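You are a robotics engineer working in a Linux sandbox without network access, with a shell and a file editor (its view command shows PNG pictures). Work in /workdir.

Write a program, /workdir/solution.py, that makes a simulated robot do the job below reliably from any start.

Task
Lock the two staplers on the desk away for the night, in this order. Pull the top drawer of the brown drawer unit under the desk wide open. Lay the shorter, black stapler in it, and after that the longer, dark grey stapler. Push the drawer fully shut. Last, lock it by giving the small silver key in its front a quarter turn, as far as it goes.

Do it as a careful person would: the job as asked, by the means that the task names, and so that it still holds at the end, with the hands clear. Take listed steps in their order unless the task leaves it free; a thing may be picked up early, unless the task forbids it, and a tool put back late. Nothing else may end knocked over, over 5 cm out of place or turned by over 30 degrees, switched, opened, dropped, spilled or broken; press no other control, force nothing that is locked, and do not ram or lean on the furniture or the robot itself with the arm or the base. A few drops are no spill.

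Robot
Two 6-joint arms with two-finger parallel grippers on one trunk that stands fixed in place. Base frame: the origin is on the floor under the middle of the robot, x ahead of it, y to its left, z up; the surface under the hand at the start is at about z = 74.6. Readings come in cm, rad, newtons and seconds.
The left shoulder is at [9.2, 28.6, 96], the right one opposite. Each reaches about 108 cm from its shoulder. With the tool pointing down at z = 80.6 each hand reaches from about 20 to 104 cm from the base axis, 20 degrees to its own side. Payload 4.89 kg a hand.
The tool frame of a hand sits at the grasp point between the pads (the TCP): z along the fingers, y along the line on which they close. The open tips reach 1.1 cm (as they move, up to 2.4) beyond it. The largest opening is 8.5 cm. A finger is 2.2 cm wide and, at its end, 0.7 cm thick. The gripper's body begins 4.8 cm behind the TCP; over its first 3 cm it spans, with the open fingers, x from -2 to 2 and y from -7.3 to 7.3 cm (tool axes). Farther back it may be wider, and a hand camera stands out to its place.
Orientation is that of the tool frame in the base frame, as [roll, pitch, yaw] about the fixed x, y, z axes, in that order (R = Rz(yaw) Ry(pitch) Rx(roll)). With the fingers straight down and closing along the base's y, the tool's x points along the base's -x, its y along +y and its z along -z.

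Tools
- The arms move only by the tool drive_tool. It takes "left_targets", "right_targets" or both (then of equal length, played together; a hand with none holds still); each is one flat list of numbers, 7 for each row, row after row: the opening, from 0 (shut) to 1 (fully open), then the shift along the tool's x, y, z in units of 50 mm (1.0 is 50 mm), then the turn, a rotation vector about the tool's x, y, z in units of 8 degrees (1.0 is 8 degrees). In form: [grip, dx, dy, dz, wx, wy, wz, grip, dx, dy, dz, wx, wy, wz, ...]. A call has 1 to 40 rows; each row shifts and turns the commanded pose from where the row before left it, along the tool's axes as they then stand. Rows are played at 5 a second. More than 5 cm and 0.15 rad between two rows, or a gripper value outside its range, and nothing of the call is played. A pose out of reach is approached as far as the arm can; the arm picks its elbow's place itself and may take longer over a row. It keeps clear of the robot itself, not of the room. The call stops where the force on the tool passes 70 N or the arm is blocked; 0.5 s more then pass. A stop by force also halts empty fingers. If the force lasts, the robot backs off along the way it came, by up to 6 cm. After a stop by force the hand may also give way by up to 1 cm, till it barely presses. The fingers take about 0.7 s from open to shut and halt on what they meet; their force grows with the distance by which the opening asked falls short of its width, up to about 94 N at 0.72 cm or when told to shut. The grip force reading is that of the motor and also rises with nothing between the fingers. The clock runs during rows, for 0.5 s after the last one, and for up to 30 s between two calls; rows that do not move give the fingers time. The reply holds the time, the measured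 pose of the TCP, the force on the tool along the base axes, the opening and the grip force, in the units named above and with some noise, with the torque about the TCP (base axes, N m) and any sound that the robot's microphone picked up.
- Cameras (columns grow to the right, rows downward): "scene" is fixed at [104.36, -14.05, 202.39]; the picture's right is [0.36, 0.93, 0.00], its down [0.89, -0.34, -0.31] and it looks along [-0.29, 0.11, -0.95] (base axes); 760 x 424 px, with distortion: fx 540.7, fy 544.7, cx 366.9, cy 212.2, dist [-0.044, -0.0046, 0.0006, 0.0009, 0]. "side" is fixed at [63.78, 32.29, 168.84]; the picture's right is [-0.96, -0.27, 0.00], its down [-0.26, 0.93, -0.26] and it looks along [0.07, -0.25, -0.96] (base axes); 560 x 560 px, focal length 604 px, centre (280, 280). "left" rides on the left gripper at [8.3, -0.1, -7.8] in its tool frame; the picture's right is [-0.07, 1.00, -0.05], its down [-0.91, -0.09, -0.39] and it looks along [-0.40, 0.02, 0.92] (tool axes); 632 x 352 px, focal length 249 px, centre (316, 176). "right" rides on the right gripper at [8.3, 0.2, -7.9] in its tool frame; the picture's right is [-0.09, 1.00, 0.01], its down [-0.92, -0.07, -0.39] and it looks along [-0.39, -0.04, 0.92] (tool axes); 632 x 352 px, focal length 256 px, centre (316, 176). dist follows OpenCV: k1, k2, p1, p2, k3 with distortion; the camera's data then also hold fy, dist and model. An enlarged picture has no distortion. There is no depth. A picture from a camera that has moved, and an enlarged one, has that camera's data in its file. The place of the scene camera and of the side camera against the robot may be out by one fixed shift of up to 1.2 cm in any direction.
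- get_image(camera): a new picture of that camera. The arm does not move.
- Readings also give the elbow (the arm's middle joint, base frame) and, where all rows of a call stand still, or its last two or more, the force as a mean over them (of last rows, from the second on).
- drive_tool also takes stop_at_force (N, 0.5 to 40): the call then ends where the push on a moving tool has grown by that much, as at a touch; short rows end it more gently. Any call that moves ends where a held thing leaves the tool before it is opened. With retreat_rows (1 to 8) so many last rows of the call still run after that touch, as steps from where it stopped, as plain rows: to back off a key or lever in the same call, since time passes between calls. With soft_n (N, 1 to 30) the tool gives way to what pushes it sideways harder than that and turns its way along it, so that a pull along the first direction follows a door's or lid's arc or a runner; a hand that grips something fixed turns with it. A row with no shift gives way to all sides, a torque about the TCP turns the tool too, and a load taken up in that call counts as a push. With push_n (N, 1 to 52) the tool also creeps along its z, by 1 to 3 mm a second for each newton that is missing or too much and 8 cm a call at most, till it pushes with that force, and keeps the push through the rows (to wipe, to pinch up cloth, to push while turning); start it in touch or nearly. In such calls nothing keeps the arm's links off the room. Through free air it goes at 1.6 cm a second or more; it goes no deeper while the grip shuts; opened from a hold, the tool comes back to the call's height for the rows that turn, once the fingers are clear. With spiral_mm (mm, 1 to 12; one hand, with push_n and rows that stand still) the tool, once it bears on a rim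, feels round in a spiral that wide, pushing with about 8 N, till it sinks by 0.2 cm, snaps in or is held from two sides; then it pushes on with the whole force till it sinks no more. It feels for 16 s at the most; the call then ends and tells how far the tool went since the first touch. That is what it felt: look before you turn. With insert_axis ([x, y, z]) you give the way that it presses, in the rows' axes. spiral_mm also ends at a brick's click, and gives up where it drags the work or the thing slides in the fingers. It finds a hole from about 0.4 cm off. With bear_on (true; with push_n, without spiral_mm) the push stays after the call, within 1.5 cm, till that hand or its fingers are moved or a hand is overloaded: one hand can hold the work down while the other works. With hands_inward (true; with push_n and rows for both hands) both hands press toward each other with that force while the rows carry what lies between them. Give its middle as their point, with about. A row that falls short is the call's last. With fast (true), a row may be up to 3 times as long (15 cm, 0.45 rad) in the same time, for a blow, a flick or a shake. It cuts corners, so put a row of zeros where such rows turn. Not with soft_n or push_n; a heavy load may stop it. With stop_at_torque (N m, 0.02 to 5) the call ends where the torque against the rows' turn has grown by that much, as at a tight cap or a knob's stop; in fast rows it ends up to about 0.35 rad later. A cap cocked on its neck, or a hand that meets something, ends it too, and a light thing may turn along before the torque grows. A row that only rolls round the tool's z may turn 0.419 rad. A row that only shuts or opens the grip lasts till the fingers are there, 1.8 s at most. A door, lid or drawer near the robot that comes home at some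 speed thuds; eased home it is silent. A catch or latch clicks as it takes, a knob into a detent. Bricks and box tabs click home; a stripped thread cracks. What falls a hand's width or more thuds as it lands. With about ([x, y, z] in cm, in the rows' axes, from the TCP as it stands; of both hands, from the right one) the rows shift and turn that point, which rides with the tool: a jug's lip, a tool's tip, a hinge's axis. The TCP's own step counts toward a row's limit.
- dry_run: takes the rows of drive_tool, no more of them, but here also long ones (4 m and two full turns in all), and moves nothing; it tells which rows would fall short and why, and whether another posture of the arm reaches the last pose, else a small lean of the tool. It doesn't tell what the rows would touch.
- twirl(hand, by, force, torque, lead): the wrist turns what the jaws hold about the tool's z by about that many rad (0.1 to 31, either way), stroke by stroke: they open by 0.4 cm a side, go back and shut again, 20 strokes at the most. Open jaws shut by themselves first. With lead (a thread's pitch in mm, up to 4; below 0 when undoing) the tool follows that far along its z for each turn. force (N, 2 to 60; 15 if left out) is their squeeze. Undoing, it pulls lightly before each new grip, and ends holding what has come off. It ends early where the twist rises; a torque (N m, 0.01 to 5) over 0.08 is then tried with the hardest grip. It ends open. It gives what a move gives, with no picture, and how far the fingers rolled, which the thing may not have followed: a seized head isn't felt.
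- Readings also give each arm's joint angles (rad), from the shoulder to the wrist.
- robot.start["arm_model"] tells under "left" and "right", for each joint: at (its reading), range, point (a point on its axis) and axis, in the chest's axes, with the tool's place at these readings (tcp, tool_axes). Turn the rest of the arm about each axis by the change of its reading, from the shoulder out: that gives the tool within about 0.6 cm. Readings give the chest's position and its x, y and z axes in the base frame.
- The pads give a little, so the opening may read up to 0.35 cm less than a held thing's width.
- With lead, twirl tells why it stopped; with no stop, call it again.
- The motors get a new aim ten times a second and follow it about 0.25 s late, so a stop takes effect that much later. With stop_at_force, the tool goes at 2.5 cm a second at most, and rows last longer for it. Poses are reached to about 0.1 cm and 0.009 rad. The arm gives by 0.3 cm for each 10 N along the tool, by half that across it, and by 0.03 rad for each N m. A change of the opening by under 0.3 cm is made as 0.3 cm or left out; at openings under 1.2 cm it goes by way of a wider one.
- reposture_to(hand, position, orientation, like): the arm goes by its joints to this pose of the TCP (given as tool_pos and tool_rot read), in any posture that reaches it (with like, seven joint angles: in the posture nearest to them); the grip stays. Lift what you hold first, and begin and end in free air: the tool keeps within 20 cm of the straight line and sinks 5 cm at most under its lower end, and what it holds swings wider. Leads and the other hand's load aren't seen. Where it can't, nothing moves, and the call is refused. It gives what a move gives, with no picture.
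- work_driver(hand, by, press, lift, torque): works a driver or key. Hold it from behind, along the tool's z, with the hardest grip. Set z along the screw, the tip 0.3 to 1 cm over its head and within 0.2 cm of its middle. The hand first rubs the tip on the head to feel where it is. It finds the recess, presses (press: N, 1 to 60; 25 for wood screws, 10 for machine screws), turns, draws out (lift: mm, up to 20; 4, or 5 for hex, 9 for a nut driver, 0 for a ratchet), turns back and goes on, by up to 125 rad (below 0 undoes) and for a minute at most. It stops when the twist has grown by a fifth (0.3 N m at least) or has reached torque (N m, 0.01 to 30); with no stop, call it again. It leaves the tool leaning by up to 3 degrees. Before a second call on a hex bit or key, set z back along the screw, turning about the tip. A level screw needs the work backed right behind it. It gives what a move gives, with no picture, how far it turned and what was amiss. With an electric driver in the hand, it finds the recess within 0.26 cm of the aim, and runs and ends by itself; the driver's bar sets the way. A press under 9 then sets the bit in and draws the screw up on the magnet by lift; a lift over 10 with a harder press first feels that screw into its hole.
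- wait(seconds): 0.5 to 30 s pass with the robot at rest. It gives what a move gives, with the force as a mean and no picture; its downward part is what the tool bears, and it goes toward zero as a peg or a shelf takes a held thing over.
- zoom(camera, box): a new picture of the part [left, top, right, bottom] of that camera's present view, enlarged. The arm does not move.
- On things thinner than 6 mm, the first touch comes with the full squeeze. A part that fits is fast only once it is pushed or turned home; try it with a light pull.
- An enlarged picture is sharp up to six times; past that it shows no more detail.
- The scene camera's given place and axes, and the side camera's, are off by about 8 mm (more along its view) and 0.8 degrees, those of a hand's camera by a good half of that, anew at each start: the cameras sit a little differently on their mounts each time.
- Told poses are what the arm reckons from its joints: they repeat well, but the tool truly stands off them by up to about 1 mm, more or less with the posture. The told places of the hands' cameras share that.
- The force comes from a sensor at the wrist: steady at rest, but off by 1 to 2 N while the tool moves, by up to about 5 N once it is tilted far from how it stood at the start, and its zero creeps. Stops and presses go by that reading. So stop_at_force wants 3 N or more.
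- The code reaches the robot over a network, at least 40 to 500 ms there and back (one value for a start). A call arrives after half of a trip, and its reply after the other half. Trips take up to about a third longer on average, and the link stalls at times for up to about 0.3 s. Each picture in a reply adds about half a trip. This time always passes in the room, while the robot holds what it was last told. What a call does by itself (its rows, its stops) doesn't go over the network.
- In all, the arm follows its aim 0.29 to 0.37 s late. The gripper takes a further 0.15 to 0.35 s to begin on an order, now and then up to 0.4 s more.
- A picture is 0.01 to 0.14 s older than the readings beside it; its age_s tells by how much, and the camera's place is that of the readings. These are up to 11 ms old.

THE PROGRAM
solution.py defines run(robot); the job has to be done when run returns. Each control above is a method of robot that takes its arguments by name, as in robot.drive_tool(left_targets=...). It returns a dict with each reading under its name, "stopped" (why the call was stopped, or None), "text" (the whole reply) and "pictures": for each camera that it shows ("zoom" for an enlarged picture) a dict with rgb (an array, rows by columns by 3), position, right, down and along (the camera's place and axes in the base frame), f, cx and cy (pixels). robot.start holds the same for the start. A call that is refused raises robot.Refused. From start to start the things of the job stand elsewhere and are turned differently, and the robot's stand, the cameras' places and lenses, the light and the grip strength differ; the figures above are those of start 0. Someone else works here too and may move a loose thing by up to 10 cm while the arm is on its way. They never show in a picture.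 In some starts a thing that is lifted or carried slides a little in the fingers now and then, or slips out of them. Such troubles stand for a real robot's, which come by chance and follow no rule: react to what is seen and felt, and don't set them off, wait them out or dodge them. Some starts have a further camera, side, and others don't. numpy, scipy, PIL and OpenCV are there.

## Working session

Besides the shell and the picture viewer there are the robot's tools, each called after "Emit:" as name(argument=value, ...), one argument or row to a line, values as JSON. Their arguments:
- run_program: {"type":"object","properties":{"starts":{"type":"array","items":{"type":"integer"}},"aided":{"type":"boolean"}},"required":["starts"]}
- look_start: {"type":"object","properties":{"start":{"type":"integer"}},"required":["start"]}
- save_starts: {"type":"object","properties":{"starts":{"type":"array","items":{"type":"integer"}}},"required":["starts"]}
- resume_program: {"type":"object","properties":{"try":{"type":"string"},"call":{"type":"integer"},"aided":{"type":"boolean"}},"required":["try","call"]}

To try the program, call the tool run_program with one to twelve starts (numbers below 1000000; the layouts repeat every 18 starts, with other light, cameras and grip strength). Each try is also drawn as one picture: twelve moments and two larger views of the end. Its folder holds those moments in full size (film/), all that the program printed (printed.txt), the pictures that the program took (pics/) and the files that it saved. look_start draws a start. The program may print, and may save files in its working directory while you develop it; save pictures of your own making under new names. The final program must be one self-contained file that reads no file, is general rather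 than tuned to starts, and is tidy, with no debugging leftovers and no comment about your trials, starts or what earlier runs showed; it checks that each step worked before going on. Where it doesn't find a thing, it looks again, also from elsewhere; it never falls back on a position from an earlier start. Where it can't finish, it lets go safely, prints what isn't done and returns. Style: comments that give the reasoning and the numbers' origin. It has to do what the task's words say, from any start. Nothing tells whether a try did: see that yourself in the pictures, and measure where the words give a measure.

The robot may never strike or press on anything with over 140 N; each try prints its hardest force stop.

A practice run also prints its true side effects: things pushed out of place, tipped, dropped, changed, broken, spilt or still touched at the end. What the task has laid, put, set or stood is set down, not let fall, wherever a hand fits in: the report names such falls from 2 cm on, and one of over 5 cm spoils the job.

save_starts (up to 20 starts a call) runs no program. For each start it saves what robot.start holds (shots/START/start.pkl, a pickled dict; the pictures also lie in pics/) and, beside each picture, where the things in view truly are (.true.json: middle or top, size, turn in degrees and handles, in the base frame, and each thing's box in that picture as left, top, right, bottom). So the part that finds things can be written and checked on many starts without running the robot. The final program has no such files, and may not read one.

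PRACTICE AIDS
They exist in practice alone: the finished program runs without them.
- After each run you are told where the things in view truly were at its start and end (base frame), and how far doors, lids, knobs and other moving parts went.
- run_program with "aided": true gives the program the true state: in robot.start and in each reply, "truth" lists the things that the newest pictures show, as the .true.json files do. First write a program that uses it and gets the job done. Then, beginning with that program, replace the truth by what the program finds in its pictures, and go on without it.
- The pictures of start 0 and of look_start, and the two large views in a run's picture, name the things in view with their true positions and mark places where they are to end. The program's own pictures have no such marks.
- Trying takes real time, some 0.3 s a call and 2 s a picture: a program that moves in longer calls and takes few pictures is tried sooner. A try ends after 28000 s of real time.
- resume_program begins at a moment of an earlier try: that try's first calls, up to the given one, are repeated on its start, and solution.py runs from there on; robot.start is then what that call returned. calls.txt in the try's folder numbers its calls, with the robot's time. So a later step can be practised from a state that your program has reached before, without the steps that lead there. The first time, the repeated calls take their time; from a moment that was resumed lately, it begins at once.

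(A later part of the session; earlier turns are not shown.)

Emit:
run_program(
  starts=[9401,9402,9403,9404,9405,9406,9407,9408,9409,9410],
)

```text
start 9401: the program ran to its end; ended at 249 s after 109 calls; force stops 0; side effects: none; picture: runs/028_start9401/film.png
truly, at the start (base frame, cm): top drawer middle [110.5, 5.3, 48.9], slid to 0.0 (shut 0.0, open 35.0); black stapler middle [58.8, -28.1, 75.8], turned 13.0 degrees; grey stapler middle [65.6, -40.0, 75.8], turned 90.0 degrees; drawer key middle [87.8, 7.6, 57.1], turned to 0.0 degrees (shut 0.0, open 90.0); black stapler lever middle [58.7, -27.7, 78.4], turned to -0.0 degrees (shut 0.0, open 12.0); black stapler tray middle [58.6, -27.0, 76.9], slid to 0.02 (shut 0.0, open 8.2); grey stapler lever middle [64.8, -40.0, 78.6], turned to -0.0 degrees (shut 0.0, open 10.0); grey stapler tray middle [64.4, -40.0, 76.9], slid to 0.02 (shut 0.0, open 8.2); grey stapler magazine middle [65.9, -40.0, 77.4], turned to 0.0 degrees (shut 0.0, open 6.0); grey stapler release button middle [72.6, -40.0, 75.7], slid to -0.0 (shut 0.0, open 0.3)
truly, at the end (base frame, cm): top drawer middle [110.5, 5.3, 48.9], slid to 0.0 (shut 0.0, open 35.0); black stapler middle [113.5, 8.6, 47.8], turned 42.0 degrees; grey stapler middle [105.6, 2.8, 47.8], turned -139.0 degrees; drawer key middle [87.7, 7.5, 57.1], turned to 90.0 degrees (shut 0.0, open 90.0); letter scale tare button middle [23.1, -92.5, 76.1], slid to -0.0 (shut 0.0, open 0.2); binder clip middle [16.5, -97.9, 75.0], turned -118.0 degrees; letter scale middle [33.0, -95.2, 75.1], turned -138.0 degrees; pen middle [9.1, -104.6, 74.7], turned -130.0 degrees; delivery note middle [47.5, -81.5, 74.2], its own corners [[44.9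, -68.9, 74.2], [34.8, -79.7, 74.2], [50.1, -94.0, 74.2], [60.2, -83.2, 74.2]], 100% lying open; marker pen middle [10.3, -108.9, 75.1], turned -142.0 degrees; crumpled paper ball middle [30.3, -111.0, 76.1], turned -138.0 degrees; eraser middle [43.6, -108.5, 75.3], turned -123.0 degrees; grey stapler magazine middle [105.4, 3.1, 49.4], turned to 0.0 degrees (shut 0.0, open 6.0)
truly, parts that move: top drawer slides from 0 (shut) to 350 (open) mm: 0 at the start, 0 to 350 on the way, 0 at the end; drawer key turns from 0 (shut) to 90 (open) degrees: 0 at the start, 0 to 90 on the way, 90 at the end; black stapler lever turns from 0 (shut) to 12 (open) degrees: -0 at the start, -0 to -0 on the way, -0 at the end; black stapler tray slides from 0 (shut) to 82 (open) mm: 0.2 at the start, 0.2 to 0.2 on the way, 0.2 at the end; grey stapler lever turns from 0 (shut) to 10 (open) degrees: -0 at the start, -0 to -0 on the way, -0 at the end; grey stapler tray slides from 0 (shut) to 82 (open) mm: 0.2 at the start, 0.2 to 0.2 on the way, 0.2 at the end; grey stapler magazine turns from 0 (shut) to 6 (open) degrees: 0 at the start, 0 to 0 on the way, 0 at the end; grey stapler release button slides from 0 (shut) to 3 (open) mm: -0 at the start, -0 to -0 on the way, -0 at the end
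Done: both staplers lie in the top drawer, which is shut and locked.

start 9402: the program ran to its end; ended at 242 s after 108 calls; force stops 0; side effects: none; picture: runs/028_start9402/film.png
truly, at the start (base frame, cm): top drawer middle [118.1, 6.9, 49.1], slid to 0.0 (shut 0.0, open 35.0); black stapler middle [90.5, -13.1, 76.0], turned -89.0 degrees; grey stapler middle [59.1, -34.9, 76.0], turned 121.0 degrees; drawer key middle [95.3, 8.5, 57.3], turned to 0.0 degrees (shut 0.0, open 90.0); grey stapler lever middle [58.4, -35.3, 78.8], turned to -0.0 degrees (shut 0.0, open 10.0); grey stapler release button middle [65.1, -31.3, 75.9], slid to -0.0 (shut 0.0, open 0.3); black stapler magazine middle [90.2, -13.1, 77.6], turned to 0.0 degrees (shut 0.0, open 8.0); black stapler lever middle [91.0, -13.1, 78.6], turned to -0.0 degrees (shut 0.0, open 12.0); black stapler tray middle [91.7, -13.1, 77.1], slid to 0.02 (shut 0.0, open 8.2)
truly, at the end (base frame, cm): top drawer middle [118.1, 6.9, 49.1], slid to 0.01 (shut 0.0, open 35.0); black stapler middle [123.0, 8.4, 48.0], turned -136.0 degrees; grey stapler middle [115.7, 1.3, 48.0], turned -137.0 degrees; drawer key middle [95.3, 8.5, 57.3], turned to 90.0 degrees (shut 0.0, open 90.0); letter scale tare button middle [33.6, -93.4, 76.3], slid to -0.0 (shut 0.0, open 0.2); binder clip middle [27.1, -99.0, 75.2], turned -116.0 degrees; letter scale middle [43.5, -95.8, 75.3], turned -136.0 degrees; pen middle [19.9, -105.9, 74.9], turned -128.0 degrees; marker pen middle [21.2, -110.2, 75.3], turned -140.0 degrees; delivery note middle [57.6, -81.7, 74.4], its own corners [[54.6, -69.2, 74.4], [44.8, -80.3, 74.4], [60.6, -94.2, 74.4], [70.4, -83.1, 74.4]], 100% lying open
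truly, parts that move: top drawer slides from 0 (shut) to 350 (open) mm: 0 at the start, 0 to 350 on the way, 0.1 at the end; drawer key turns from 0 (shut) to 90 (open) degrees: 0 at the start, 0 to 90 on the way, 90 at the end; grey stapler lever turns from 0 (shut) to 10 (open) degrees: -0 at the start, -0 to -0 on the way, -0 at the end; grey stapler release button slides from 0 (shut) to 3 (open) mm: -0 at the start, -0 to -0 on the way, -0 at the end; black stapler magazine turns from 0 (shut) to 8 (open) degrees: 0 at the start, 0 to 0 on the way, 0 at the end; black stapler lever turns from 0 (shut) to 12 (open) degrees: -0 at the start, -0 to -0 on the way, -0 at the end; black stapler tray slides from 0 (shut) to 82 (open) mm: 0.2 at the start, 0.2 to 0.2 on the way, 0.2 at the end; middle drawer slides from 0 (shut) to 350 (open) mm: 0 at the start, 0 to 0 on the way, 0 at the end
Done: both staplers lie in the top drawer, which is shut and locked.

start 9403: the program ran to its end; ended at 277 s after 115 calls; force stops 0; side effects: none; picture: runs/028_start9403/film.png
truly, at the start (base frame, cm): top drawer middle [113.0, -3.1, 48.7], slid to 0.0 (shut 0.0, open 35.0); black stapler middle [77.4, -34.2, 75.6], turned -144.0 degrees; grey stapler middle [54.4, -41.0, 75.6], turned -149.0 degrees; drawer key middle [90.4, 0.4, 57.0], turned to 0.0 degrees (shut 0.0, open 90.0); black stapler lever middle [77.6, -34.6, 78.2], turned to -0.0 degrees (shut 0.0, open 12.0); grey stapler lever middle [54.8, -41.7, 78.4], turned to -0.0 degrees (shut 0.0, open 10.0); grey stapler release button middle [50.9, -35.0, 75.6], slid to -0.0 (shut 0.0, open 0.3); invoice bottom sheet middle [75.0, -61.8, 74.1], its own corners [[73.2, -49.1,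 74.1], [62.4, -59.2, 74.1], [76.8, -74.5, 74.1], [87.6, -64.4, 74.1]], 100% lying open; invoice top sheet middle [75.5, -61.8, 74.1], its own corners [[74.1, -49.1, 74.1], [63.0, -58.9, 74.1], [77.0, -74.6, 74.1], [88.0, -64.7, 74.1]], 100% lying open
truly, at the end (base frame, cm): top drawer middle [113.0, -3.1, 48.7], slid to 0.0 (shut 0.0, open 35.0); black stapler middle [118.4, -2.8, 47.6], turned 38.0 degrees; grey stapler middle [109.8, -8.1, 47.6], turned -142.0 degrees; drawer key middle [90.3, 0.4, 56.9], turned to 90.0 degrees (shut 0.0, open 90.0); letter scale tare button middle [20.1, -95.8, 75.9], slid to -0.0 (shut 0.0, open 0.2); binder clip middle [13.2, -100.8, 74.8], turned -121.0 degrees; letter scale middle [29.8, -99.1, 74.9], turned -141.0 degrees; pen middle [5.4, -107.1, 74.6], turned -133.0 degrees; delivery note middle [45.1, -86.2, 74.1], its own corners [[43.2, -73.5, 74.1], [32.5, -83.7, 74.1], [47.0, -98.9, 74.1], [57.7, -88.7, 74.1]], 100% lying open; marker pen middle [6.4, -111.5, 74.9], turned -145.0 degrees; crumpled paper ball middle [26.3, -114.8, 76.0], turned -141.0 degrees; grey stapler release button middle [105.5, -2.6, 47.6], slid to -0.0 (shut 0.0, open 0.3)
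truly, parts that move: top drawer slides from 0 (shut) to 350 (open) mm: 0 at the start, 0 to 350 on the way, 0 at the end; drawer key turns from 0 (shut) to 90 (open) degrees: 0 at the start, 0 to 90 on the way, 90 at the end; black stapler lever turns from 0 (shut) to 12 (open) degrees: -0 at the start, -0 to -0 on the way, -0 at the end; grey stapler lever turns from 0 (shut) to 10 (open) degrees: -0 at the start, -0 to -0 on the way, -0 at the end; grey stapler release button slides from 0 (shut) to 3 (open) mm: -0 at the start, -0 to -0 on the way, -0 at the end; middle drawer slides from 0 (shut) to 350 (open) mm: 0 at the start, 0 to 0 on the way, 0 at the end; grey stapler tray slides from 0 (shut) to 82 (open) mm: 0.2 at the start, 0.2 to 0.2 on the way, 0.2 at the end; grey stapler magazine turns from 0 (shut) to 6 (open) degrees: 0 at the start, 0 to 0 on the way, 0 at the end
Done: both staplers lie in the top drawer, which is shut and locked.

start 9404: the program ran to its end; ended at 226 s after 111 calls; force stops 0; side effects: none; picture: runs/028_start9404/film.png
truly, at the start (base frame, cm): top drawer middle [108.9, 21.9, 49.2], slid to 0.0 (shut 0.0, open 35.0); black stapler middle [77.3, -14.6, 76.2], turned 38.0 degrees; grey stapler middle [61.4, -27.6, 76.2], turned 13.0 degrees; drawer key middle [86.1, 21.3, 57.5], turned to 0.0 degrees (shut 0.0, open 90.0); grey stapler lever middle [61.2, -26.8, 78.9], turned to -0.0 degrees (shut 0.0, open 10.0); black stapler lever middle [77.0, -14.3, 78.7], turned to -0.0 degrees (shut 0.0, open 12.0); black stapler tray middle [76.6, -13.7, 77.2], slid to 0.02 (shut 0.0, open 8.2); grey stapler tray middle [61.1, -26.5, 77.2], slid to 0.02 (shut 0.0, open 8.2); black stapler magazine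 middle [77.4, -14.9, 77.7], turned to 0.0 degrees (shut 0.0, open 8.0); invoice bottom sheet middle [82.0, -42.6, 74.6], its own corners [[77.9, -30.4, 74.6], [69.1, -42.3, 74.6], [86.0, -54.8, 74.6], [94.8, -42.9, 74.6]], 100% lying open; invoice top sheet middle [82.4, -42.5, 74.6], its own corners [[78.7, -30.2, 74.6], [69.6, -41.9, 74.6], [86.1, -54.8, 74.6], [95.3, -43.2, 74.6]], 100% lying open
truly, at the end (base frame, cm): top drawer middle [108.9, 21.9, 49.2], slid to 0.0 (shut 0.0, open 35.0); black stapler middle [111.2, 24.9, 48.2], turned -171.0 degrees; drawer key middle [86.0, 21.3, 57.4], turned to 90.0 degrees (shut 0.0, open 90.0); letter scale tare button middle [33.9, -85.8, 76.5], slid to -0.0 (shut 0.0, open 0.2); binder clip middle [28.1, -91.8, 76.2], turned -29.0 degrees; letter scale middle [44.0, -87.3, 75.5], turned -131.0 degrees; pen middle [21.5, -99.5, 75.1], turned -123.0 degrees; delivery note middle [56.8, -71.9, 74.6], its own corners [[52.7, -59.7, 74.6], [44.0, -71.7, 74.6], [60.9, -84.1, 74.6], [69.7, -72.1, 74.6]], 100% lying open; marker pen middle [23.2, -103.6, 75.5], turned -135.0 degrees; crumpled paper ball middle [43.4, -103.4, 76.5], turned -131.0 degrees
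truly, parts that move: top drawer slides from 0 (shut) to 350 (open) mm: 0 at the start, 0 to 350 on the way, 0 at the end; drawer key turns from 0 (shut) to 90 (open) degrees: 0 at the start, 0 to 90 on the way, 90 at the end; grey stapler lever turns from 0 (shut) to 10 (open) degrees: -0 at the start, -0 to -0 on the way, -0 at the end; black stapler lever turns from 0 (shut) to 12 (open) degrees: -0 at the start, -0 to -0 on the way, -0 at the end; black stapler tray slides from 0 (shut) to 82 (open) mm: 0.2 at the start, 0 to 0.2 on the way, 0 at the end; grey stapler tray slides from 0 (shut) to 82 (open) mm: 0.2 at the start, 0.2 to 0.2 on the way, 0.2 at the end; black stapler magazine turns from 0 (shut) to 8 (open) degrees: 0 at the start, 0 to 0 on the way, 0 at the end; letter scale tare button slides from 0 (shut) to 2 (open) mm: -0 at the start, -0 to -0 on the way, -0 at the end
The black stapler has slipped out of the fingers: looking for it.
Done: both staplers lie in the top drawer, which is shut and locked.

start 9405: the program ran to its end; ended at 227 s after 92 calls; force stops 0; side effects: none; picture: runs/028_start9405/film.png
truly, at the start (base frame, cm): top drawer middle [76.3, 80.5, 49.9], slid to 0.0 (shut 0.0, open 35.0); black stapler middle [73.1, 50.2, 76.8], turned -9.0 degrees; grey stapler middle [63.4, 13.2, 76.8], turned -142.0 degrees; drawer key middle [58.7, 65.9, 58.1], turned to 0.0 degrees (shut 0.0, open 90.0); grey stapler lever middle [63.9, 12.6, 79.6], turned to -0.0 degrees (shut 0.0, open 10.0); grey stapler release button middle [59.1, 18.7, 76.8], slid to -0.0 (shut 0.0, open 0.3); black stapler lever middle [73.2, 50.6, 79.4], turned to -0.0 degrees (shut 0.0, open 12.0); black stapler magazine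 middle [73.0, 49.9, 78.4], turned to 0.0 degrees (shut 0.0, open 8.0); black stapler tray middle [73.3, 51.3, 77.9], slid to 0.02 (shut 0.0, open 8.2); black stapler release button middle [72.1, 44.3, 76.8], slid to -0.0 (shut 0.0, open 0.3)
truly, at the end (base frame, cm): top drawer middle [76.3, 80.5, 49.9], slid to 0.0 (shut 0.0, open 35.0); black stapler middle [76.3, 84.9, 48.8], turned 88.0 degrees; grey stapler middle [75.6, 75.0, 48.8], turned -92.0 degrees; drawer key middle [58.7, 65.8, 58.1], turned to 90.0 degrees (shut 0.0, open 90.0); lock bar middle [61.7, 63.6, 37.5], slid to 0.47 (shut 0.0, open 0.6); grey stapler lever middle [76.4, 74.9, 51.6], turned to -0.0 degrees (shut 0.0, open 10.0); black stapler tray middle [75.1, 84.9, 49.9], slid to 0.02 (shut 0.0, open 8.2); black stapler lever middle [75.8, 84.9, 51.4], turned to -0.0 degrees (shut 0.0, open 12.0); black stapler magazine middle [76.6, 84.9, 50.4], turned to 0.0 degrees (shut 0.0, open 8.0); middle drawer middle [76.3, 80.5, 34.9], slid to 0.0 (shut 0.0, open 35.0)
truly, parts that move: top drawer slides from 0 (shut) to 350 (open) mm: 0 at the start, 0 to 350 on the way, 0 at the end; drawer key turns from 0 (shut) to 90 (open) degrees: 0 at the start, 0 to 90 on the way, 90 at the end; grey stapler lever turns from 0 (shut) to 10 (open) degrees: -0 at the start, -0 to 0.1 on the way, -0 at the end; grey stapler release button slides from 0 (shut) to 3 (open) mm: -0 at the start, -0 to -0 on the way, -0 at the end; black stapler lever turns from 0 (shut) to 12 (open) degrees: -0 at the start, -0 to -0 on the way, -0 at the end; black stapler magazine turns from 0 (shut) to 8 (open) degrees: 0 at the start, 0 to 0 on the way, 0 at the end; black stapler tray slides from 0 (shut) to 82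 (open) mm: 0.2 at the start, 0.2 to 0.2 on the way, 0.2 at the end; black stapler release button slides from 0 (shut) to 3 (open) mm: -0 at the start, -0 to -0 on the way, -0 at the end
Done: both staplers lie in the top drawer, which is shut and locked.

start 9406: the program ran to its end; ended at 265 s after 96 calls; force stops 0; side effects: none; picture: runs/028_start9406/film.png
truly, at the start (base frame, cm): top drawer middle [102.8, 20.9, 49.0], slid to 0.0 (shut 0.0, open 35.0); black stapler middle [50.4, -35.7, 75.9], turned -136.0 degrees; grey stapler middle [63.2, -29.3, 75.9], turned 105.0 degrees; drawer key middle [80.0, 19.4, 57.2], turned to 0.0 degrees (shut 0.0, open 90.0); grey stapler lever middle [62.4, -29.5, 78.7], turned to -0.0 degrees (shut 0.0, open 10.0); grey stapler magazine middle [63.5, -29.2, 77.5], turned to 0.0 degrees (shut 0.0, open 6.0); grey stapler tray middle [62.1, -29.6, 77.0], slid to 0.02 (shut 0.0, open 8.2); black stapler release button middle [46.2, -31.4, 75.8], slid to -0.0 (shut 0.0, open 0.3); black stapler lever middle [50.7, -36.0, 78.5], turned to -0.0 degrees (shut 0.0, open 12.0); black stapler magazine middle [50.1, -35.5, 77.5], turned to 0.0 degrees (shut 0.0, open 8.0)
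truly, at the end (base frame, cm): top drawer middle [102.8, 20.9, 49.0], slid to 0.0 (shut 0.0, open 35.0); black stapler middle [105.3, 24.6, 47.9], turned -129.0 degrees; grey stapler middle [99.0, 17.0, 47.9], turned 52.0 degrees; drawer key middle [80.0, 19.3, 57.1], turned to 90.0 degrees (shut 0.0, open 90.0); letter scale tare button middle [32.6, -89.9, 76.2], slid to -0.0 (shut 0.0, open 0.2); binder clip middle [26.9, -96.3, 75.1], turned -109.0 degrees; letter scale middle [42.7, -91.0, 75.2], turned -129.0 degrees; pen middle [20.7, -104.1, 74.8], turned -121.0 degrees; delivery note middle [54.8, -75.0, 74.3], its own corners [[50.2, -63.1, 74.3], [42.0, -75.4, 74.3], [59.5, -87.0, 74.3], [67.6, -74.7, 74.3]], 100% lying open; marker pen middle [22.6, -108.2, 75.2], turned -133.0 degrees; crumpled paper ball middle [42.7, -107.0, 76.2], turned -129.0 degrees; lock bar middle [81.2, 15.8, 36.6], slid to 0.47 (shut 0.0, open 0.6); grey stapler lever middle [98.4, 17.5, 50.7], turned to -0.0 degrees (shut 0.0, open 10.0); grey stapler tray middle [98.1, 17.7, 49.0], slid to 0.02 (shut 0.0, open 8.2)
truly, parts that move: top drawer slides from 0 (shut) to 350 (open) mm: 0 at the start, 0 to 350 on the way, 0 at the end; drawer key turns from 0 (shut) to 90 (open) degrees: 0 at the start, 0 to 90 on the way, 90 at the end; grey stapler lever turns from 0 (shut) to 10 (open) degrees: -0 at the start, -0 to -0 on the way, -0 at the end; grey stapler magazine turns from 0 (shut) to 6 (open) degrees: 0 at the start, 0 to 0 on the way, 0 at the end; grey stapler tray slides from 0 (shut) to 82 (open) mm: 0.2 at the start, 0.2 to 0.2 on the way, 0.2 at the end; black stapler release button slides from 0 (shut) to 3 (open) mm: -0 at the start, -0 to -0 on the way,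 -0 at the end; black stapler lever turns from 0 (shut) to 12 (open) degrees: -0 at the start, -0 to -0 on the way, -0 at the end; black stapler magazine turns from 0 (shut) to 8 (open) degrees: 0 at the start, 0 to 0 on the way, 0 at the end
Done: both staplers lie in the top drawer, which is shut and locked.

start 9407: the program ran to its end; ended at 247 s after 112 calls; force stops 0; side effects: none; picture: runs/028_start9407/film.png
truly, at the start (base frame, cm): top drawer middle [105.4, 6.8, 48.9], slid to 0.0 (shut 0.0, open 35.0); black stapler middle [84.1, -44.7, 75.9], turned 163.0 degrees; grey stapler middle [49.2, -48.2, 75.9], turned -24.0 degrees; drawer key middle [82.6, 8.0, 57.2], turned to 0.0 degrees (shut 0.0, open 90.0); grey stapler lever middle [49.6, -47.5, 78.7], turned to -0.0 degrees (shut 0.0, open 10.0); grey stapler tray middle [49.7, -47.2, 77.0], slid to 0.02 (shut 0.0, open 8.2); black stapler lever middle [84.0, -45.1, 78.5], turned to -0.0 degrees (shut 0.0, open 12.0); black stapler release button middle [85.9, -39.0, 75.8], slid to -0.0 (shut 0.0, open 0.3); invoice bottom sheet middle [73.6, -55.5, 74.3], its own corners [[70.5, -43.0, 74.3], [60.8, -54.2, 74.3], [76.7, -67.9, 74.3], [86.4, -56.8, 74.3]], 100% lying open; invoice top sheet middle [74.1, -55.4, 74.3], its own corners [[71.3, -42.8, 74.3], [61.3, -53.7, 74.3], [76.8, -67.9, 74.3], [86.8, -57.0, 74.3]], 100% lying open
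truly, at the end (base frame, cm): top drawer middle [105.4, 6.8, 48.9], slid to 0.0 (shut 0.0, open 35.0); black stapler middle [108.3, 10.1, 47.9], turned 44.0 degrees; grey stapler middle [103.1, 0.8, 47.9], turned 45.0 degrees; drawer key middle [82.6, 8.0, 57.1], turned to 90.0 degrees (shut 0.0, open 90.0); letter scale tare button middle [22.4, -94.8, 76.2], slid to -0.0 (shut 0.0, open 0.2); binder clip middle [16.0, -100.5, 75.1], turned -116.0 degrees; letter scale middle [32.3, -97.1, 75.2], turned -136.0 degrees; pen middle [8.9, -107.5, 74.8], turned -128.0 degrees; delivery note middle [46.3, -82.7, 74.3], its own corners [[43.1, -70.3, 74.3], [33.5, -81.5, 74.3], [49.4, -95.2, 74.3], [59.1, -83.9, 74.3]], 100% lying open; marker pen middle [10.3, -111.7, 75.2], turned -140.0 degrees; crumpled paper ball middle [30.4, -113.0, 76.2], turned -136.0 degrees; eraser middle [43.5, -109.9, 74.9], turned -121.0 degrees
truly, parts that move: top drawer slides from 0 (shut) to 350 (open) mm: 0 at the start, 0 to 350 on the way, 0 at the end; drawer key turns from 0 (shut) to 90 (open) degrees: 0 at the start, 0 to 90 on the way, 90 at the end; grey stapler lever turns from 0 (shut) to 10 (open) degrees: -0 at the start, -0 to -0 on the way, -0 at the end; grey stapler tray slides from 0 (shut) to 82 (open) mm: 0.2 at the start, 0.2 to 0.2 on the way, 0.2 at the end; black stapler lever turns from 0 (shut) to 12 (open) degrees: -0 at the start, -0 to -0 on the way, -0 at the end; black stapler release button slides from 0 (shut) to 3 (open) mm: -0 at the start, -0 to -0 on the way, -0 at the end; letter scale tare button slides from 0 (shut) to 2 (open) mm: -0 at the start, -0 to -0 on the way, -0 at the end; middle drawer slides from 0 (shut) to 350 (open) mm: 0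 at the start, 0 to 0 on the way, 0 at the end
Done: both staplers lie in the top drawer, which is shut and locked.

start 9408: the program ran to its end; ended at 254 s after 115 calls; force stops 0; side effects: none; picture: runs/028_start9408/film.png
truly, at the start (base frame, cm): top drawer middle [111.8, 15.6, 49.8], slid to 0.0 (shut 0.0, open 35.0); black stapler middle [95.2, -12.4, 76.8], turned 35.0 degrees; grey stapler middle [53.9, -43.9, 76.8], turned 11.0 degrees; drawer key middle [89.0, 15.0, 58.1], turned to 0.0 degrees (shut 0.0, open 90.0); grey stapler lever middle [53.7, -43.1, 79.5], turned to -0.0 degrees (shut 0.0, open 10.0); grey stapler tray middle [53.7, -42.7, 77.8], slid to 0.02 (shut 0.0, open 8.2)
truly, at the end (base frame, cm): top drawer middle [111.8, 15.6, 49.8], slid to 0.0 (shut 0.0, open 35.0); grey stapler middle [107.9, 11.6, 48.8], turned 50.0 degrees; drawer key middle [88.9, 15.0, 58.0], turned to 90.0 degrees (shut 0.0, open 90.0); letter scale tare button middle [37.2, -92.3, 77.1], slid to -0.0 (shut 0.0, open 0.2); binder clip middle [31.3, -98.4, 76.0], turned -111.0 degrees; letter scale middle [47.3, -93.7, 76.1], turned -131.0 degrees; pen middle [24.8, -106.0, 75.7], turned -123.0 degrees; marker pen middle [26.5, -110.1, 76.1], turned -135.0 degrees; delivery note middle [60.0, -78.3, 75.2], its own corners [[55.9, -66.1, 75.2], [47.2, -78.1, 75.2], [64.2, -90.5, 75.2], [72.9, -78.5, 75.2]], 100% lying open; grey stapler lever middle [107.3, 12.1, 51.5], turned to -0.0 degrees (shut 0.0, open 10.0)
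truly, parts that move: top drawer slides from 0 (shut) to 350 (open) mm: 0 at the start, 0 to 350 on the way, 0 at the end; drawer key turns from 0 (shut) to 90 (open) degrees: 0 at the start, 0 to 90 on the way, 90 at the end; grey stapler lever turns from 0 (shut) to 10 (open) degrees: -0 at the start, -0 to -0 on the way, -0 at the end; grey stapler tray slides from 0 (shut) to 82 (open) mm: 0.2 at the start, 0.2 to 0.2 on the way, 0.2 at the end; letter scale tare button slides from 0 (shut) to 2 (open) mm: -0 at the start, -0 to -0 on the way, -0 at the end; middle drawer slides from 0 (shut) to 350 (open) mm: 0 at the start, 0 to 0 on the way, 0 at the end; black stapler lever turns from 0 (shut) to 12 (open) degrees: -0 at the start, -0 to -0 on the way, -0 at the end; black stapler tray slides from 0 (shut) to 82 (open) mm: 0.2 at the start, 0.2 to 0.2 on the way, 0.2 at the end
Done: both staplers lie in the top drawer, which is shut and locked.

start 9409: the program ran to its end; ended at 246 s after 117 calls; force stops 0; side effects: none; picture: runs/028_start9409/film.png
truly, at the start (base frame, cm): top drawer middle [108.7, 4.2, 49.1], slid to 0.0 (shut 0.0, open 35.0); black stapler middle [87.8, -34.0, 76.0], turned 127.0 degrees; grey stapler middle [46.2, -49.1, 76.0], turned -9.0 degrees; drawer key middle [85.9, 5.5, 57.3], turned to 0.0 degrees (shut 0.0, open 90.0); black stapler lever middle [87.4, -34.2, 78.6], turned to -0.0 degrees (shut 0.0, open 12.0); black stapler tray middle [86.9, -34.7, 77.1], slid to 0.02 (shut 0.0, open 8.2); black stapler magazine middle [88.0, -33.8, 77.6], turned to 0.0 degrees (shut 0.0, open 8.0); black stapler release button middle [92.6, -30.4, 76.0], slid to -0.0 (shut 0.0, open 0.3); grey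 stapler lever middle [46.3, -48.4, 78.8], turned to -0.0 degrees (shut 0.0, open 10.0); grey stapler tray middle [46.4, -48.0, 77.1], slid to 0.02 (shut 0.0, open 8.2)
truly, at the end (base frame, cm): top drawer middle [108.7, 4.2, 49.1], slid to 0.0 (shut 0.0, open 35.0); black stapler middle [108.4, 3.6, 48.0], turned -98.0 degrees; grey stapler middle [111.1, 10.0, 48.0], turned 44.0 degrees; drawer key middle [85.8, 5.4, 57.3], turned to 90.0 degrees (shut 0.0, open 90.0); letter scale tare button middle [25.3, -97.2, 76.3], slid to -0.0 (shut 0.0, open 0.2); binder clip middle [19.0, -102.8, 75.3], turned -116.0 degrees; letter scale middle [35.3, -99.5, 75.3], turned -136.0 degrees; pen middle [11.8, -109.8, 74.9], turned -128.0 degrees; delivery note middle [49.2, -85.1, 74.4], its own corners [[46.1, -72.7, 74.4], [36.5, -83.9, 74.4], [52.4, -97.6, 74.4], [62.0, -86.4, 74.4]], 100% lying open; marker pen middle [13.2, -114.1, 75.3], turned -140.0 degrees; lock bar middle [86.5, 1.7, 36.7], slid to 0.47 (shut 0.0, open 0.6); crumpled paper ball middle [33.3, -115.4, 76.4], turned -136.0 degrees
truly, parts that move: top drawer slides from 0 (shut) to 350 (open) mm: 0 at the start, 0 to 350 on the way, 0 at the end; drawer key turns from 0 (shut) to 90 (open) degrees: 0 at the start, 0 to 90 on the way, 90 at the end; black stapler lever turns from 0 (shut) to 12 (open) degrees: -0 at the start, -0 to -0 on the way, -0 at the end; black stapler tray slides from 0 (shut) to 82 (open) mm: 0.2 at the start, 0 to 0.2 on the way, 0.1 at the end; black stapler magazine turns from 0 (shut) to 8 (open) degrees: 0 at the start, 0 to 0 on the way, 0 at the end; black stapler release button slides from 0 (shut) to 3 (open) mm: -0 at the start, -0 to -0 on the way, -0 at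 the end; grey stapler lever turns from 0 (shut) to 10 (open) degrees: -0 at the start, -0 to 0.2 on the way, -0 at the end; grey stapler tray slides from 0 (shut) to 82 (open) mm: 0.2 at the start, 0 to 0.2 on the way, 0 at the end
The black stapler has slipped out of the fingers: looking for it.
Done: both staplers lie in the top drawer, which is shut and locked.

start 9410: the program ran to its end; ended at 243 s after 108 calls; force stops 0; side effects: none; picture: runs/028_start9410/film.png
truly, at the start (base frame, cm): top drawer middle [103.5, 19.1, 49.3], slid to 0.0 (shut 0.0, open 35.0); black stapler middle [87.8, -9.7, 76.2], turned -150.0 degrees; grey stapler middle [63.0, -33.9, 76.2], turned 134.0 degrees; drawer key middle [80.7, 17.9, 57.5], turned to 0.0 degrees (shut 0.0, open 90.0); grey stapler lever middle [62.4, -34.5, 79.0], turned to -0.0 degrees (shut 0.0, open 10.0); grey stapler release button middle [67.9, -29.0, 76.1], slid to -0.0 (shut 0.0, open 0.3); black stapler release button middle [84.8, -4.5, 76.1], slid to -0.0 (shut 0.0, open 0.3); black stapler lever middle [88.0, -10.1, 78.8], turned to -0.0 degrees (shut 0.0, open 12.0); black stapler magazine middle [87.7, -9.4, 77.8], turned to 0.0 degrees (shut 0.0, open 8.0)
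truly, at the end (base frame, cm): top drawer middle [103.5, 19.1, 49.3], slid to 0.0 (shut 0.0, open 35.0); black stapler middle [106.0, 22.8, 48.2], turned -130.0 degrees; grey stapler middle [99.5, 15.1, 48.2], turned -129.0 degrees; drawer key middle [80.7, 17.9, 57.5], turned to 90.0 degrees (shut 0.0, open 90.0); letter scale tare button middle [31.8, -90.7, 76.5], slid to -0.0 (shut 0.0, open 0.2); binder clip middle [26.1, -97.0, 75.5], turned -109.0 degrees; letter scale middle [42.0, -91.9, 75.5], turned -129.0 degrees; pen middle [19.8, -104.8, 75.1], turned -121.0 degrees; delivery note middle [54.3, -76.2, 74.6], its own corners [[49.8, -64.1, 74.6], [41.4, -76.3, 74.6], [58.7, -88.2, 74.6], [67.1, -76.0, 74.6]], 100% lying open; marker pen middle [21.6, -108.9, 75.5], turned -133.0 degrees; crumpled paper ball middle [41.8, -108.0, 76.5], turned -129.0 degrees
truly, parts that move: top drawer slides from 0 (shut) to 350 (open) mm: 0 at the start, 0 to 350 on the way, 0 at the end; drawer key turns from 0 (shut) to 90 (open) degrees: 0 at the start, 0 to 90 on the way, 90 at the end; grey stapler lever turns from 0 (shut) to 10 (open) degrees: -0 at the start, -0 to -0 on the way, -0 at the end; grey stapler release button slides from 0 (shut) to 3 (open) mm: -0 at the start, -0 to -0 on the way, -0 at the end; black stapler release button slides from 0 (shut) to 3 (open) mm: -0 at the start, -0 to -0 on the way, -0 at the end; black stapler lever turns from 0 (shut) to 12 (open) degrees: -0 at the start, -0 to -0 on the way, -0 at the end; black stapler magazine turns from 0 (shut) to 8 (open) degrees: 0 at the start, 0 to 0 on the way, 0 at the end; middle drawer slides from 0 (shut) to 350 (open) mm: 0 at the start, 0 to 0 on the way, 0 at the end
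Done: both staplers lie in the top drawer, which is shut and locked.
```

```bash
cd /workdir && md5sum solution.py && for d in runs/028_*; do cmp $d/solution.py solution.py; echo "$d zooms: $(ls $d/pics | grep -c '_zoom.png')"; done; echo; echo "slips: $(cat runs/02[238]_*/printed.txt | grep -c slipped)  in tries: $(grep -l slipped runs/02[238]_*/printed.txt | wc -l)  slides: $(cat runs/02[238]_*/printed.txt | grep -c 'has slid')  done: $(grep -l '^Done' runs/02[238]_*/printed.txt | wc -l)"; for s in 9404 9409; do echo == $s; n=$(grep -n zoom runs/028_start$s/calls.txt | head -1 | cut -d: -f1); sed -n "$((n-18)),${n}p" runs/028_start$s/calls.txt; done
```

```text
58dafb6fe87c2e7174935f34d23572bc  solution.py
runs/028_start9401 zooms: 3
runs/028_start9402 zooms: 3
runs/028_start9403 zooms: 3
runs/028_start9404 zooms: 3
runs/028_start9405 zooms: 3
runs/028_start9406 zooms: 3
runs/028_start9407 zooms: 3
runs/028_start9408 zooms: 3
runs/028_start9409 zooms: 4
runs/028_start9410 zooms: 3

slips: 17  in tries: 8  slides: 4  done: 28
== 9404
80 156.7 s drive_tool
81 160.4 s drive_tool
82 160.5 s get_image
83 161.9 s drive_tool
84 162.0 s get_image
85 164.8 s drive_tool
86 167.2 s drive_tool
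87 180.9 s drive_tool
88 184.8 s drive_tool
89 186.2 s drive_tool
90 187.9 s drive_tool
91 188.0 s get_image
92 189.4 s drive_tool
93 191.3 s drive_tool
94 192.9 s reposture_to
95 195.1 s drive_tool
96 198.4 s drive_tool
97 198.5 s get_image
98 198.6 s zoom
== 9409
49 97.3 s drive_tool
50 97.4 s get_image
51 100.8 s drive_tool
52 100.9 s get_image
53 102.9 s drive_tool
54 104.1 s drive_tool
55 106.7 s drive_tool
56 110.2 s drive_tool
57 114.1 s drive_tool
58 115.7 s drive_tool
59 116.9 s drive_tool
60 117.1 s get_image
61 117.3 s get_image
62 117.6 s get_image
63 117.8 s get_image
64 120.1 s drive_tool
65 122.3 s drive_tool
66 122.5 s get_image
67 122.6 s zoom
```

View /workdir/runs/028_start9404/film.png

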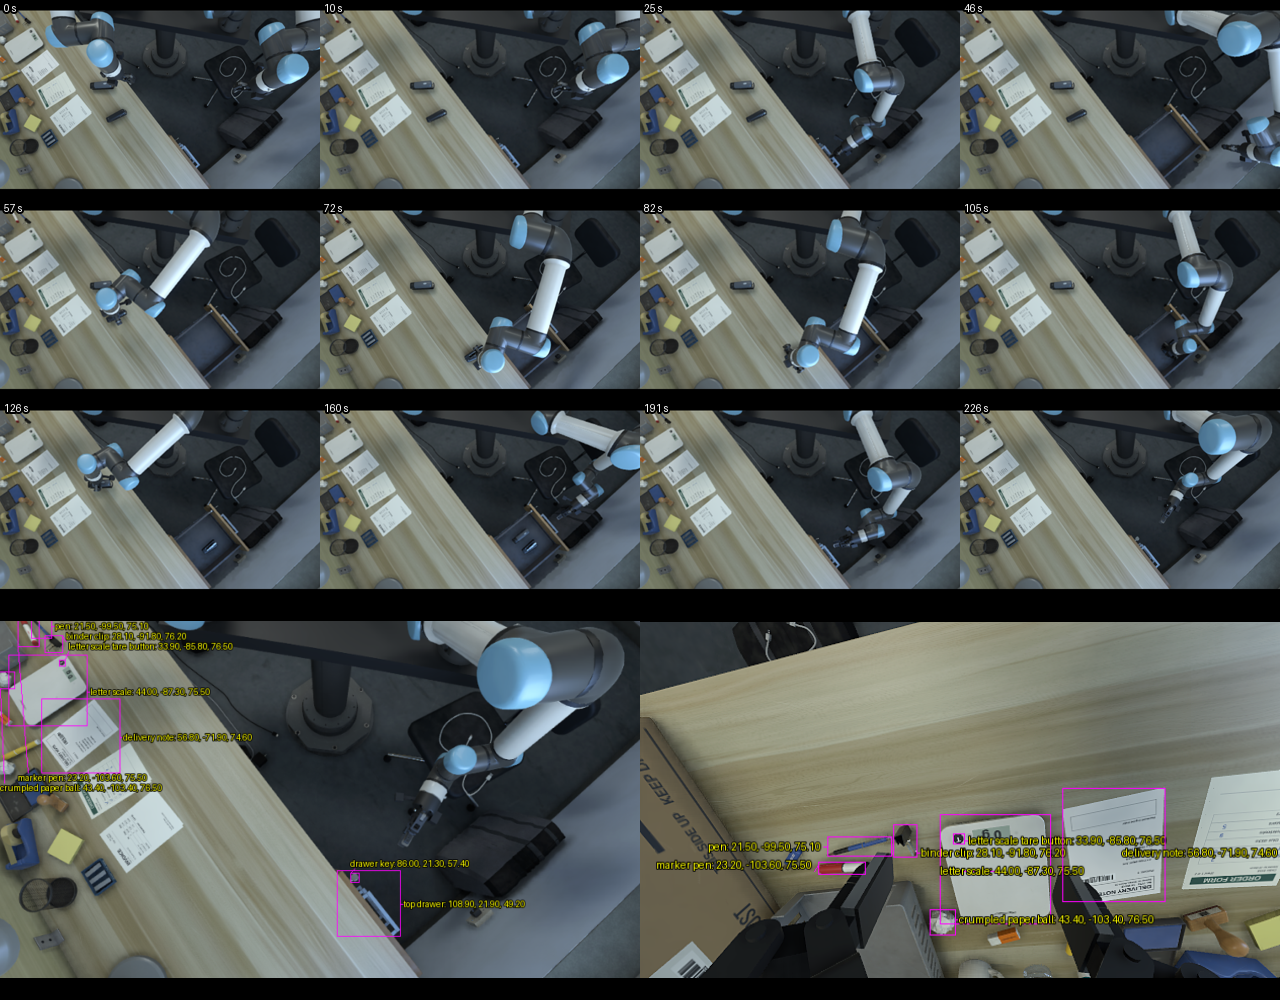

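View /workdir/runs/028_start9408/film.png

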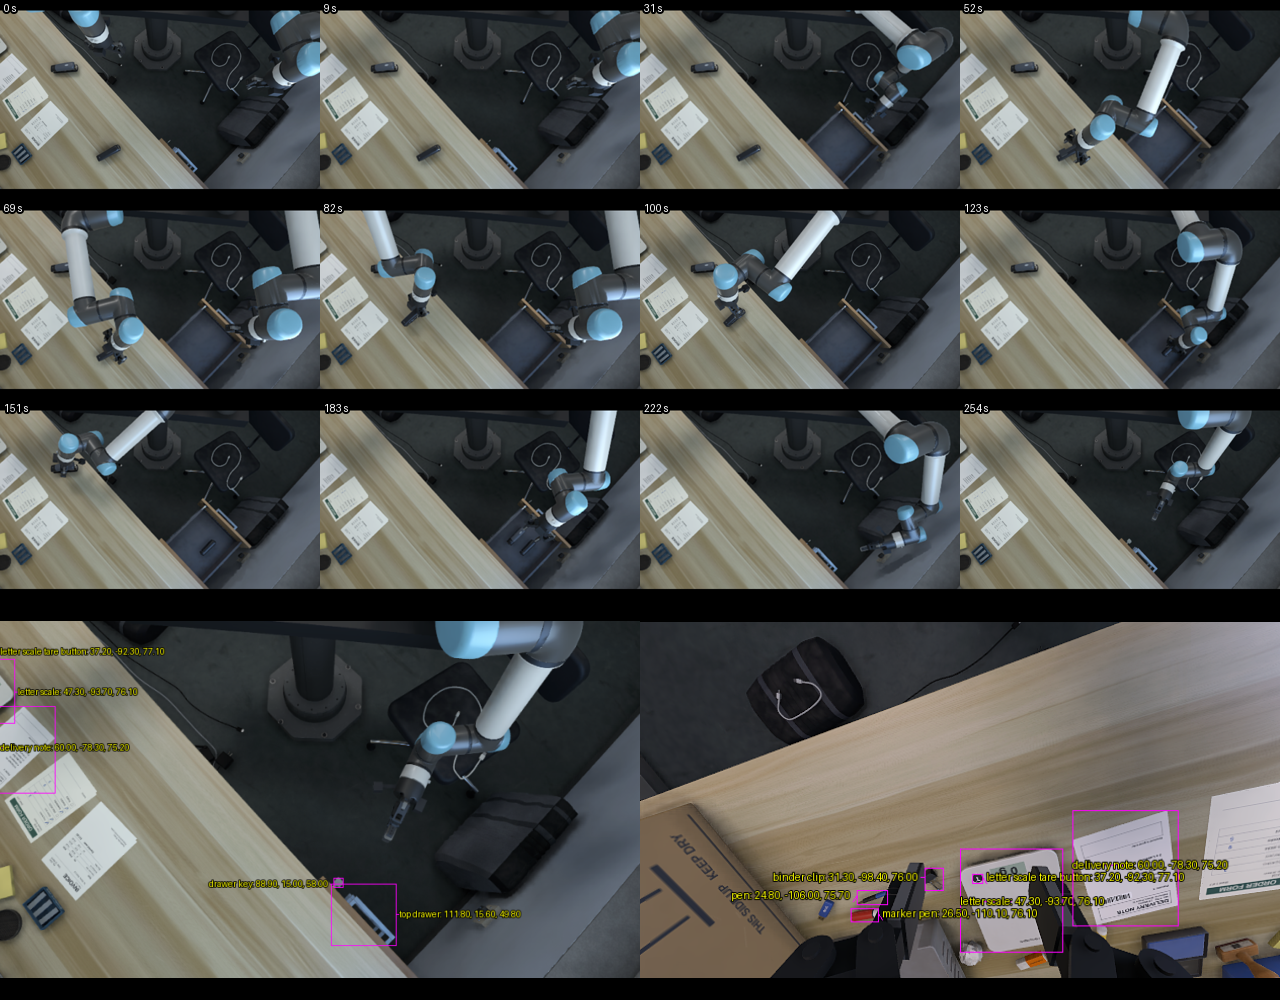

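View /workdir/runs/028_start9409/film.png

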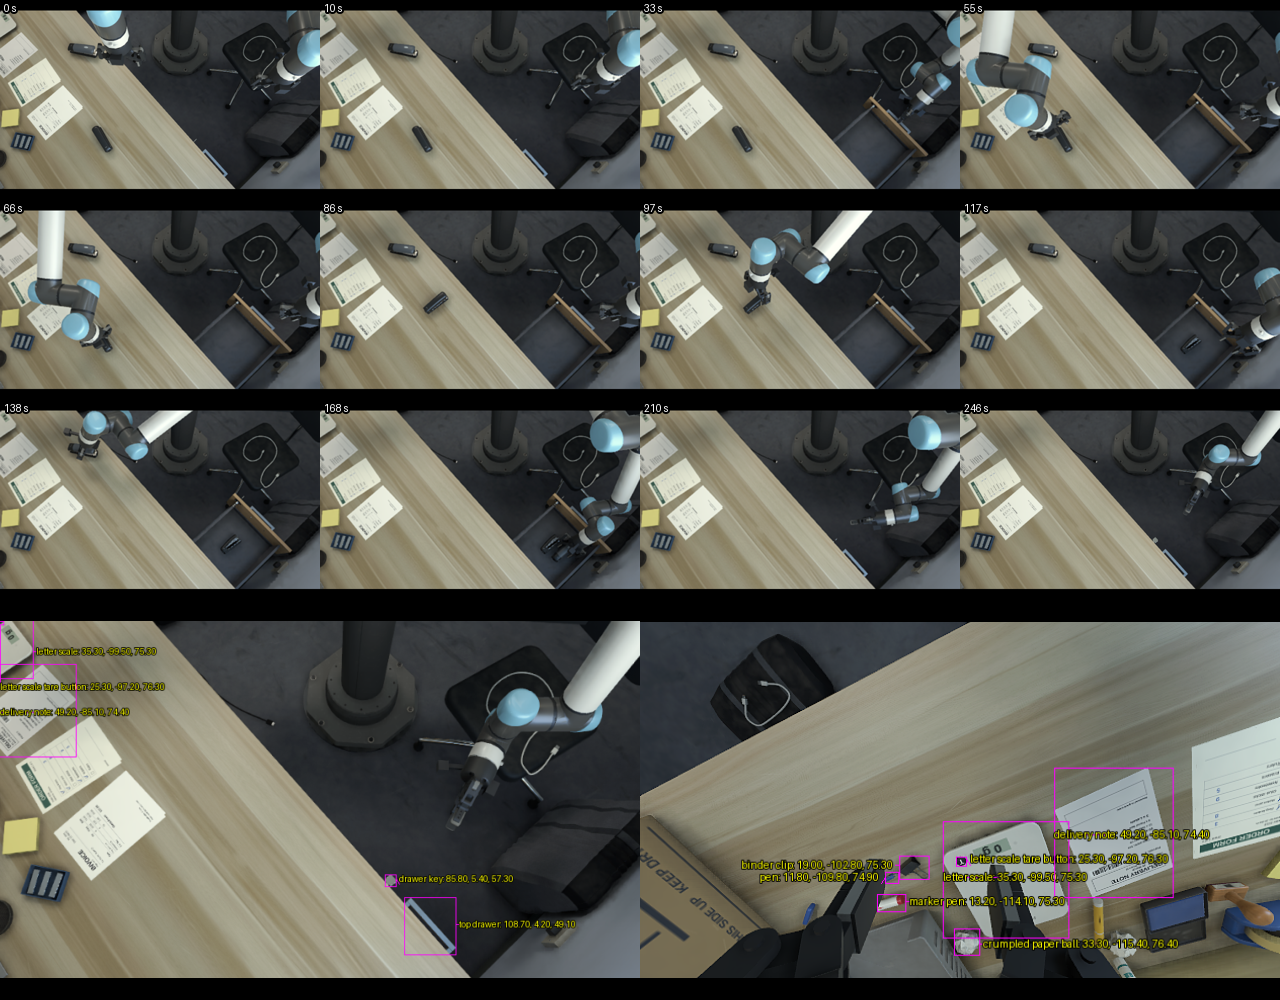

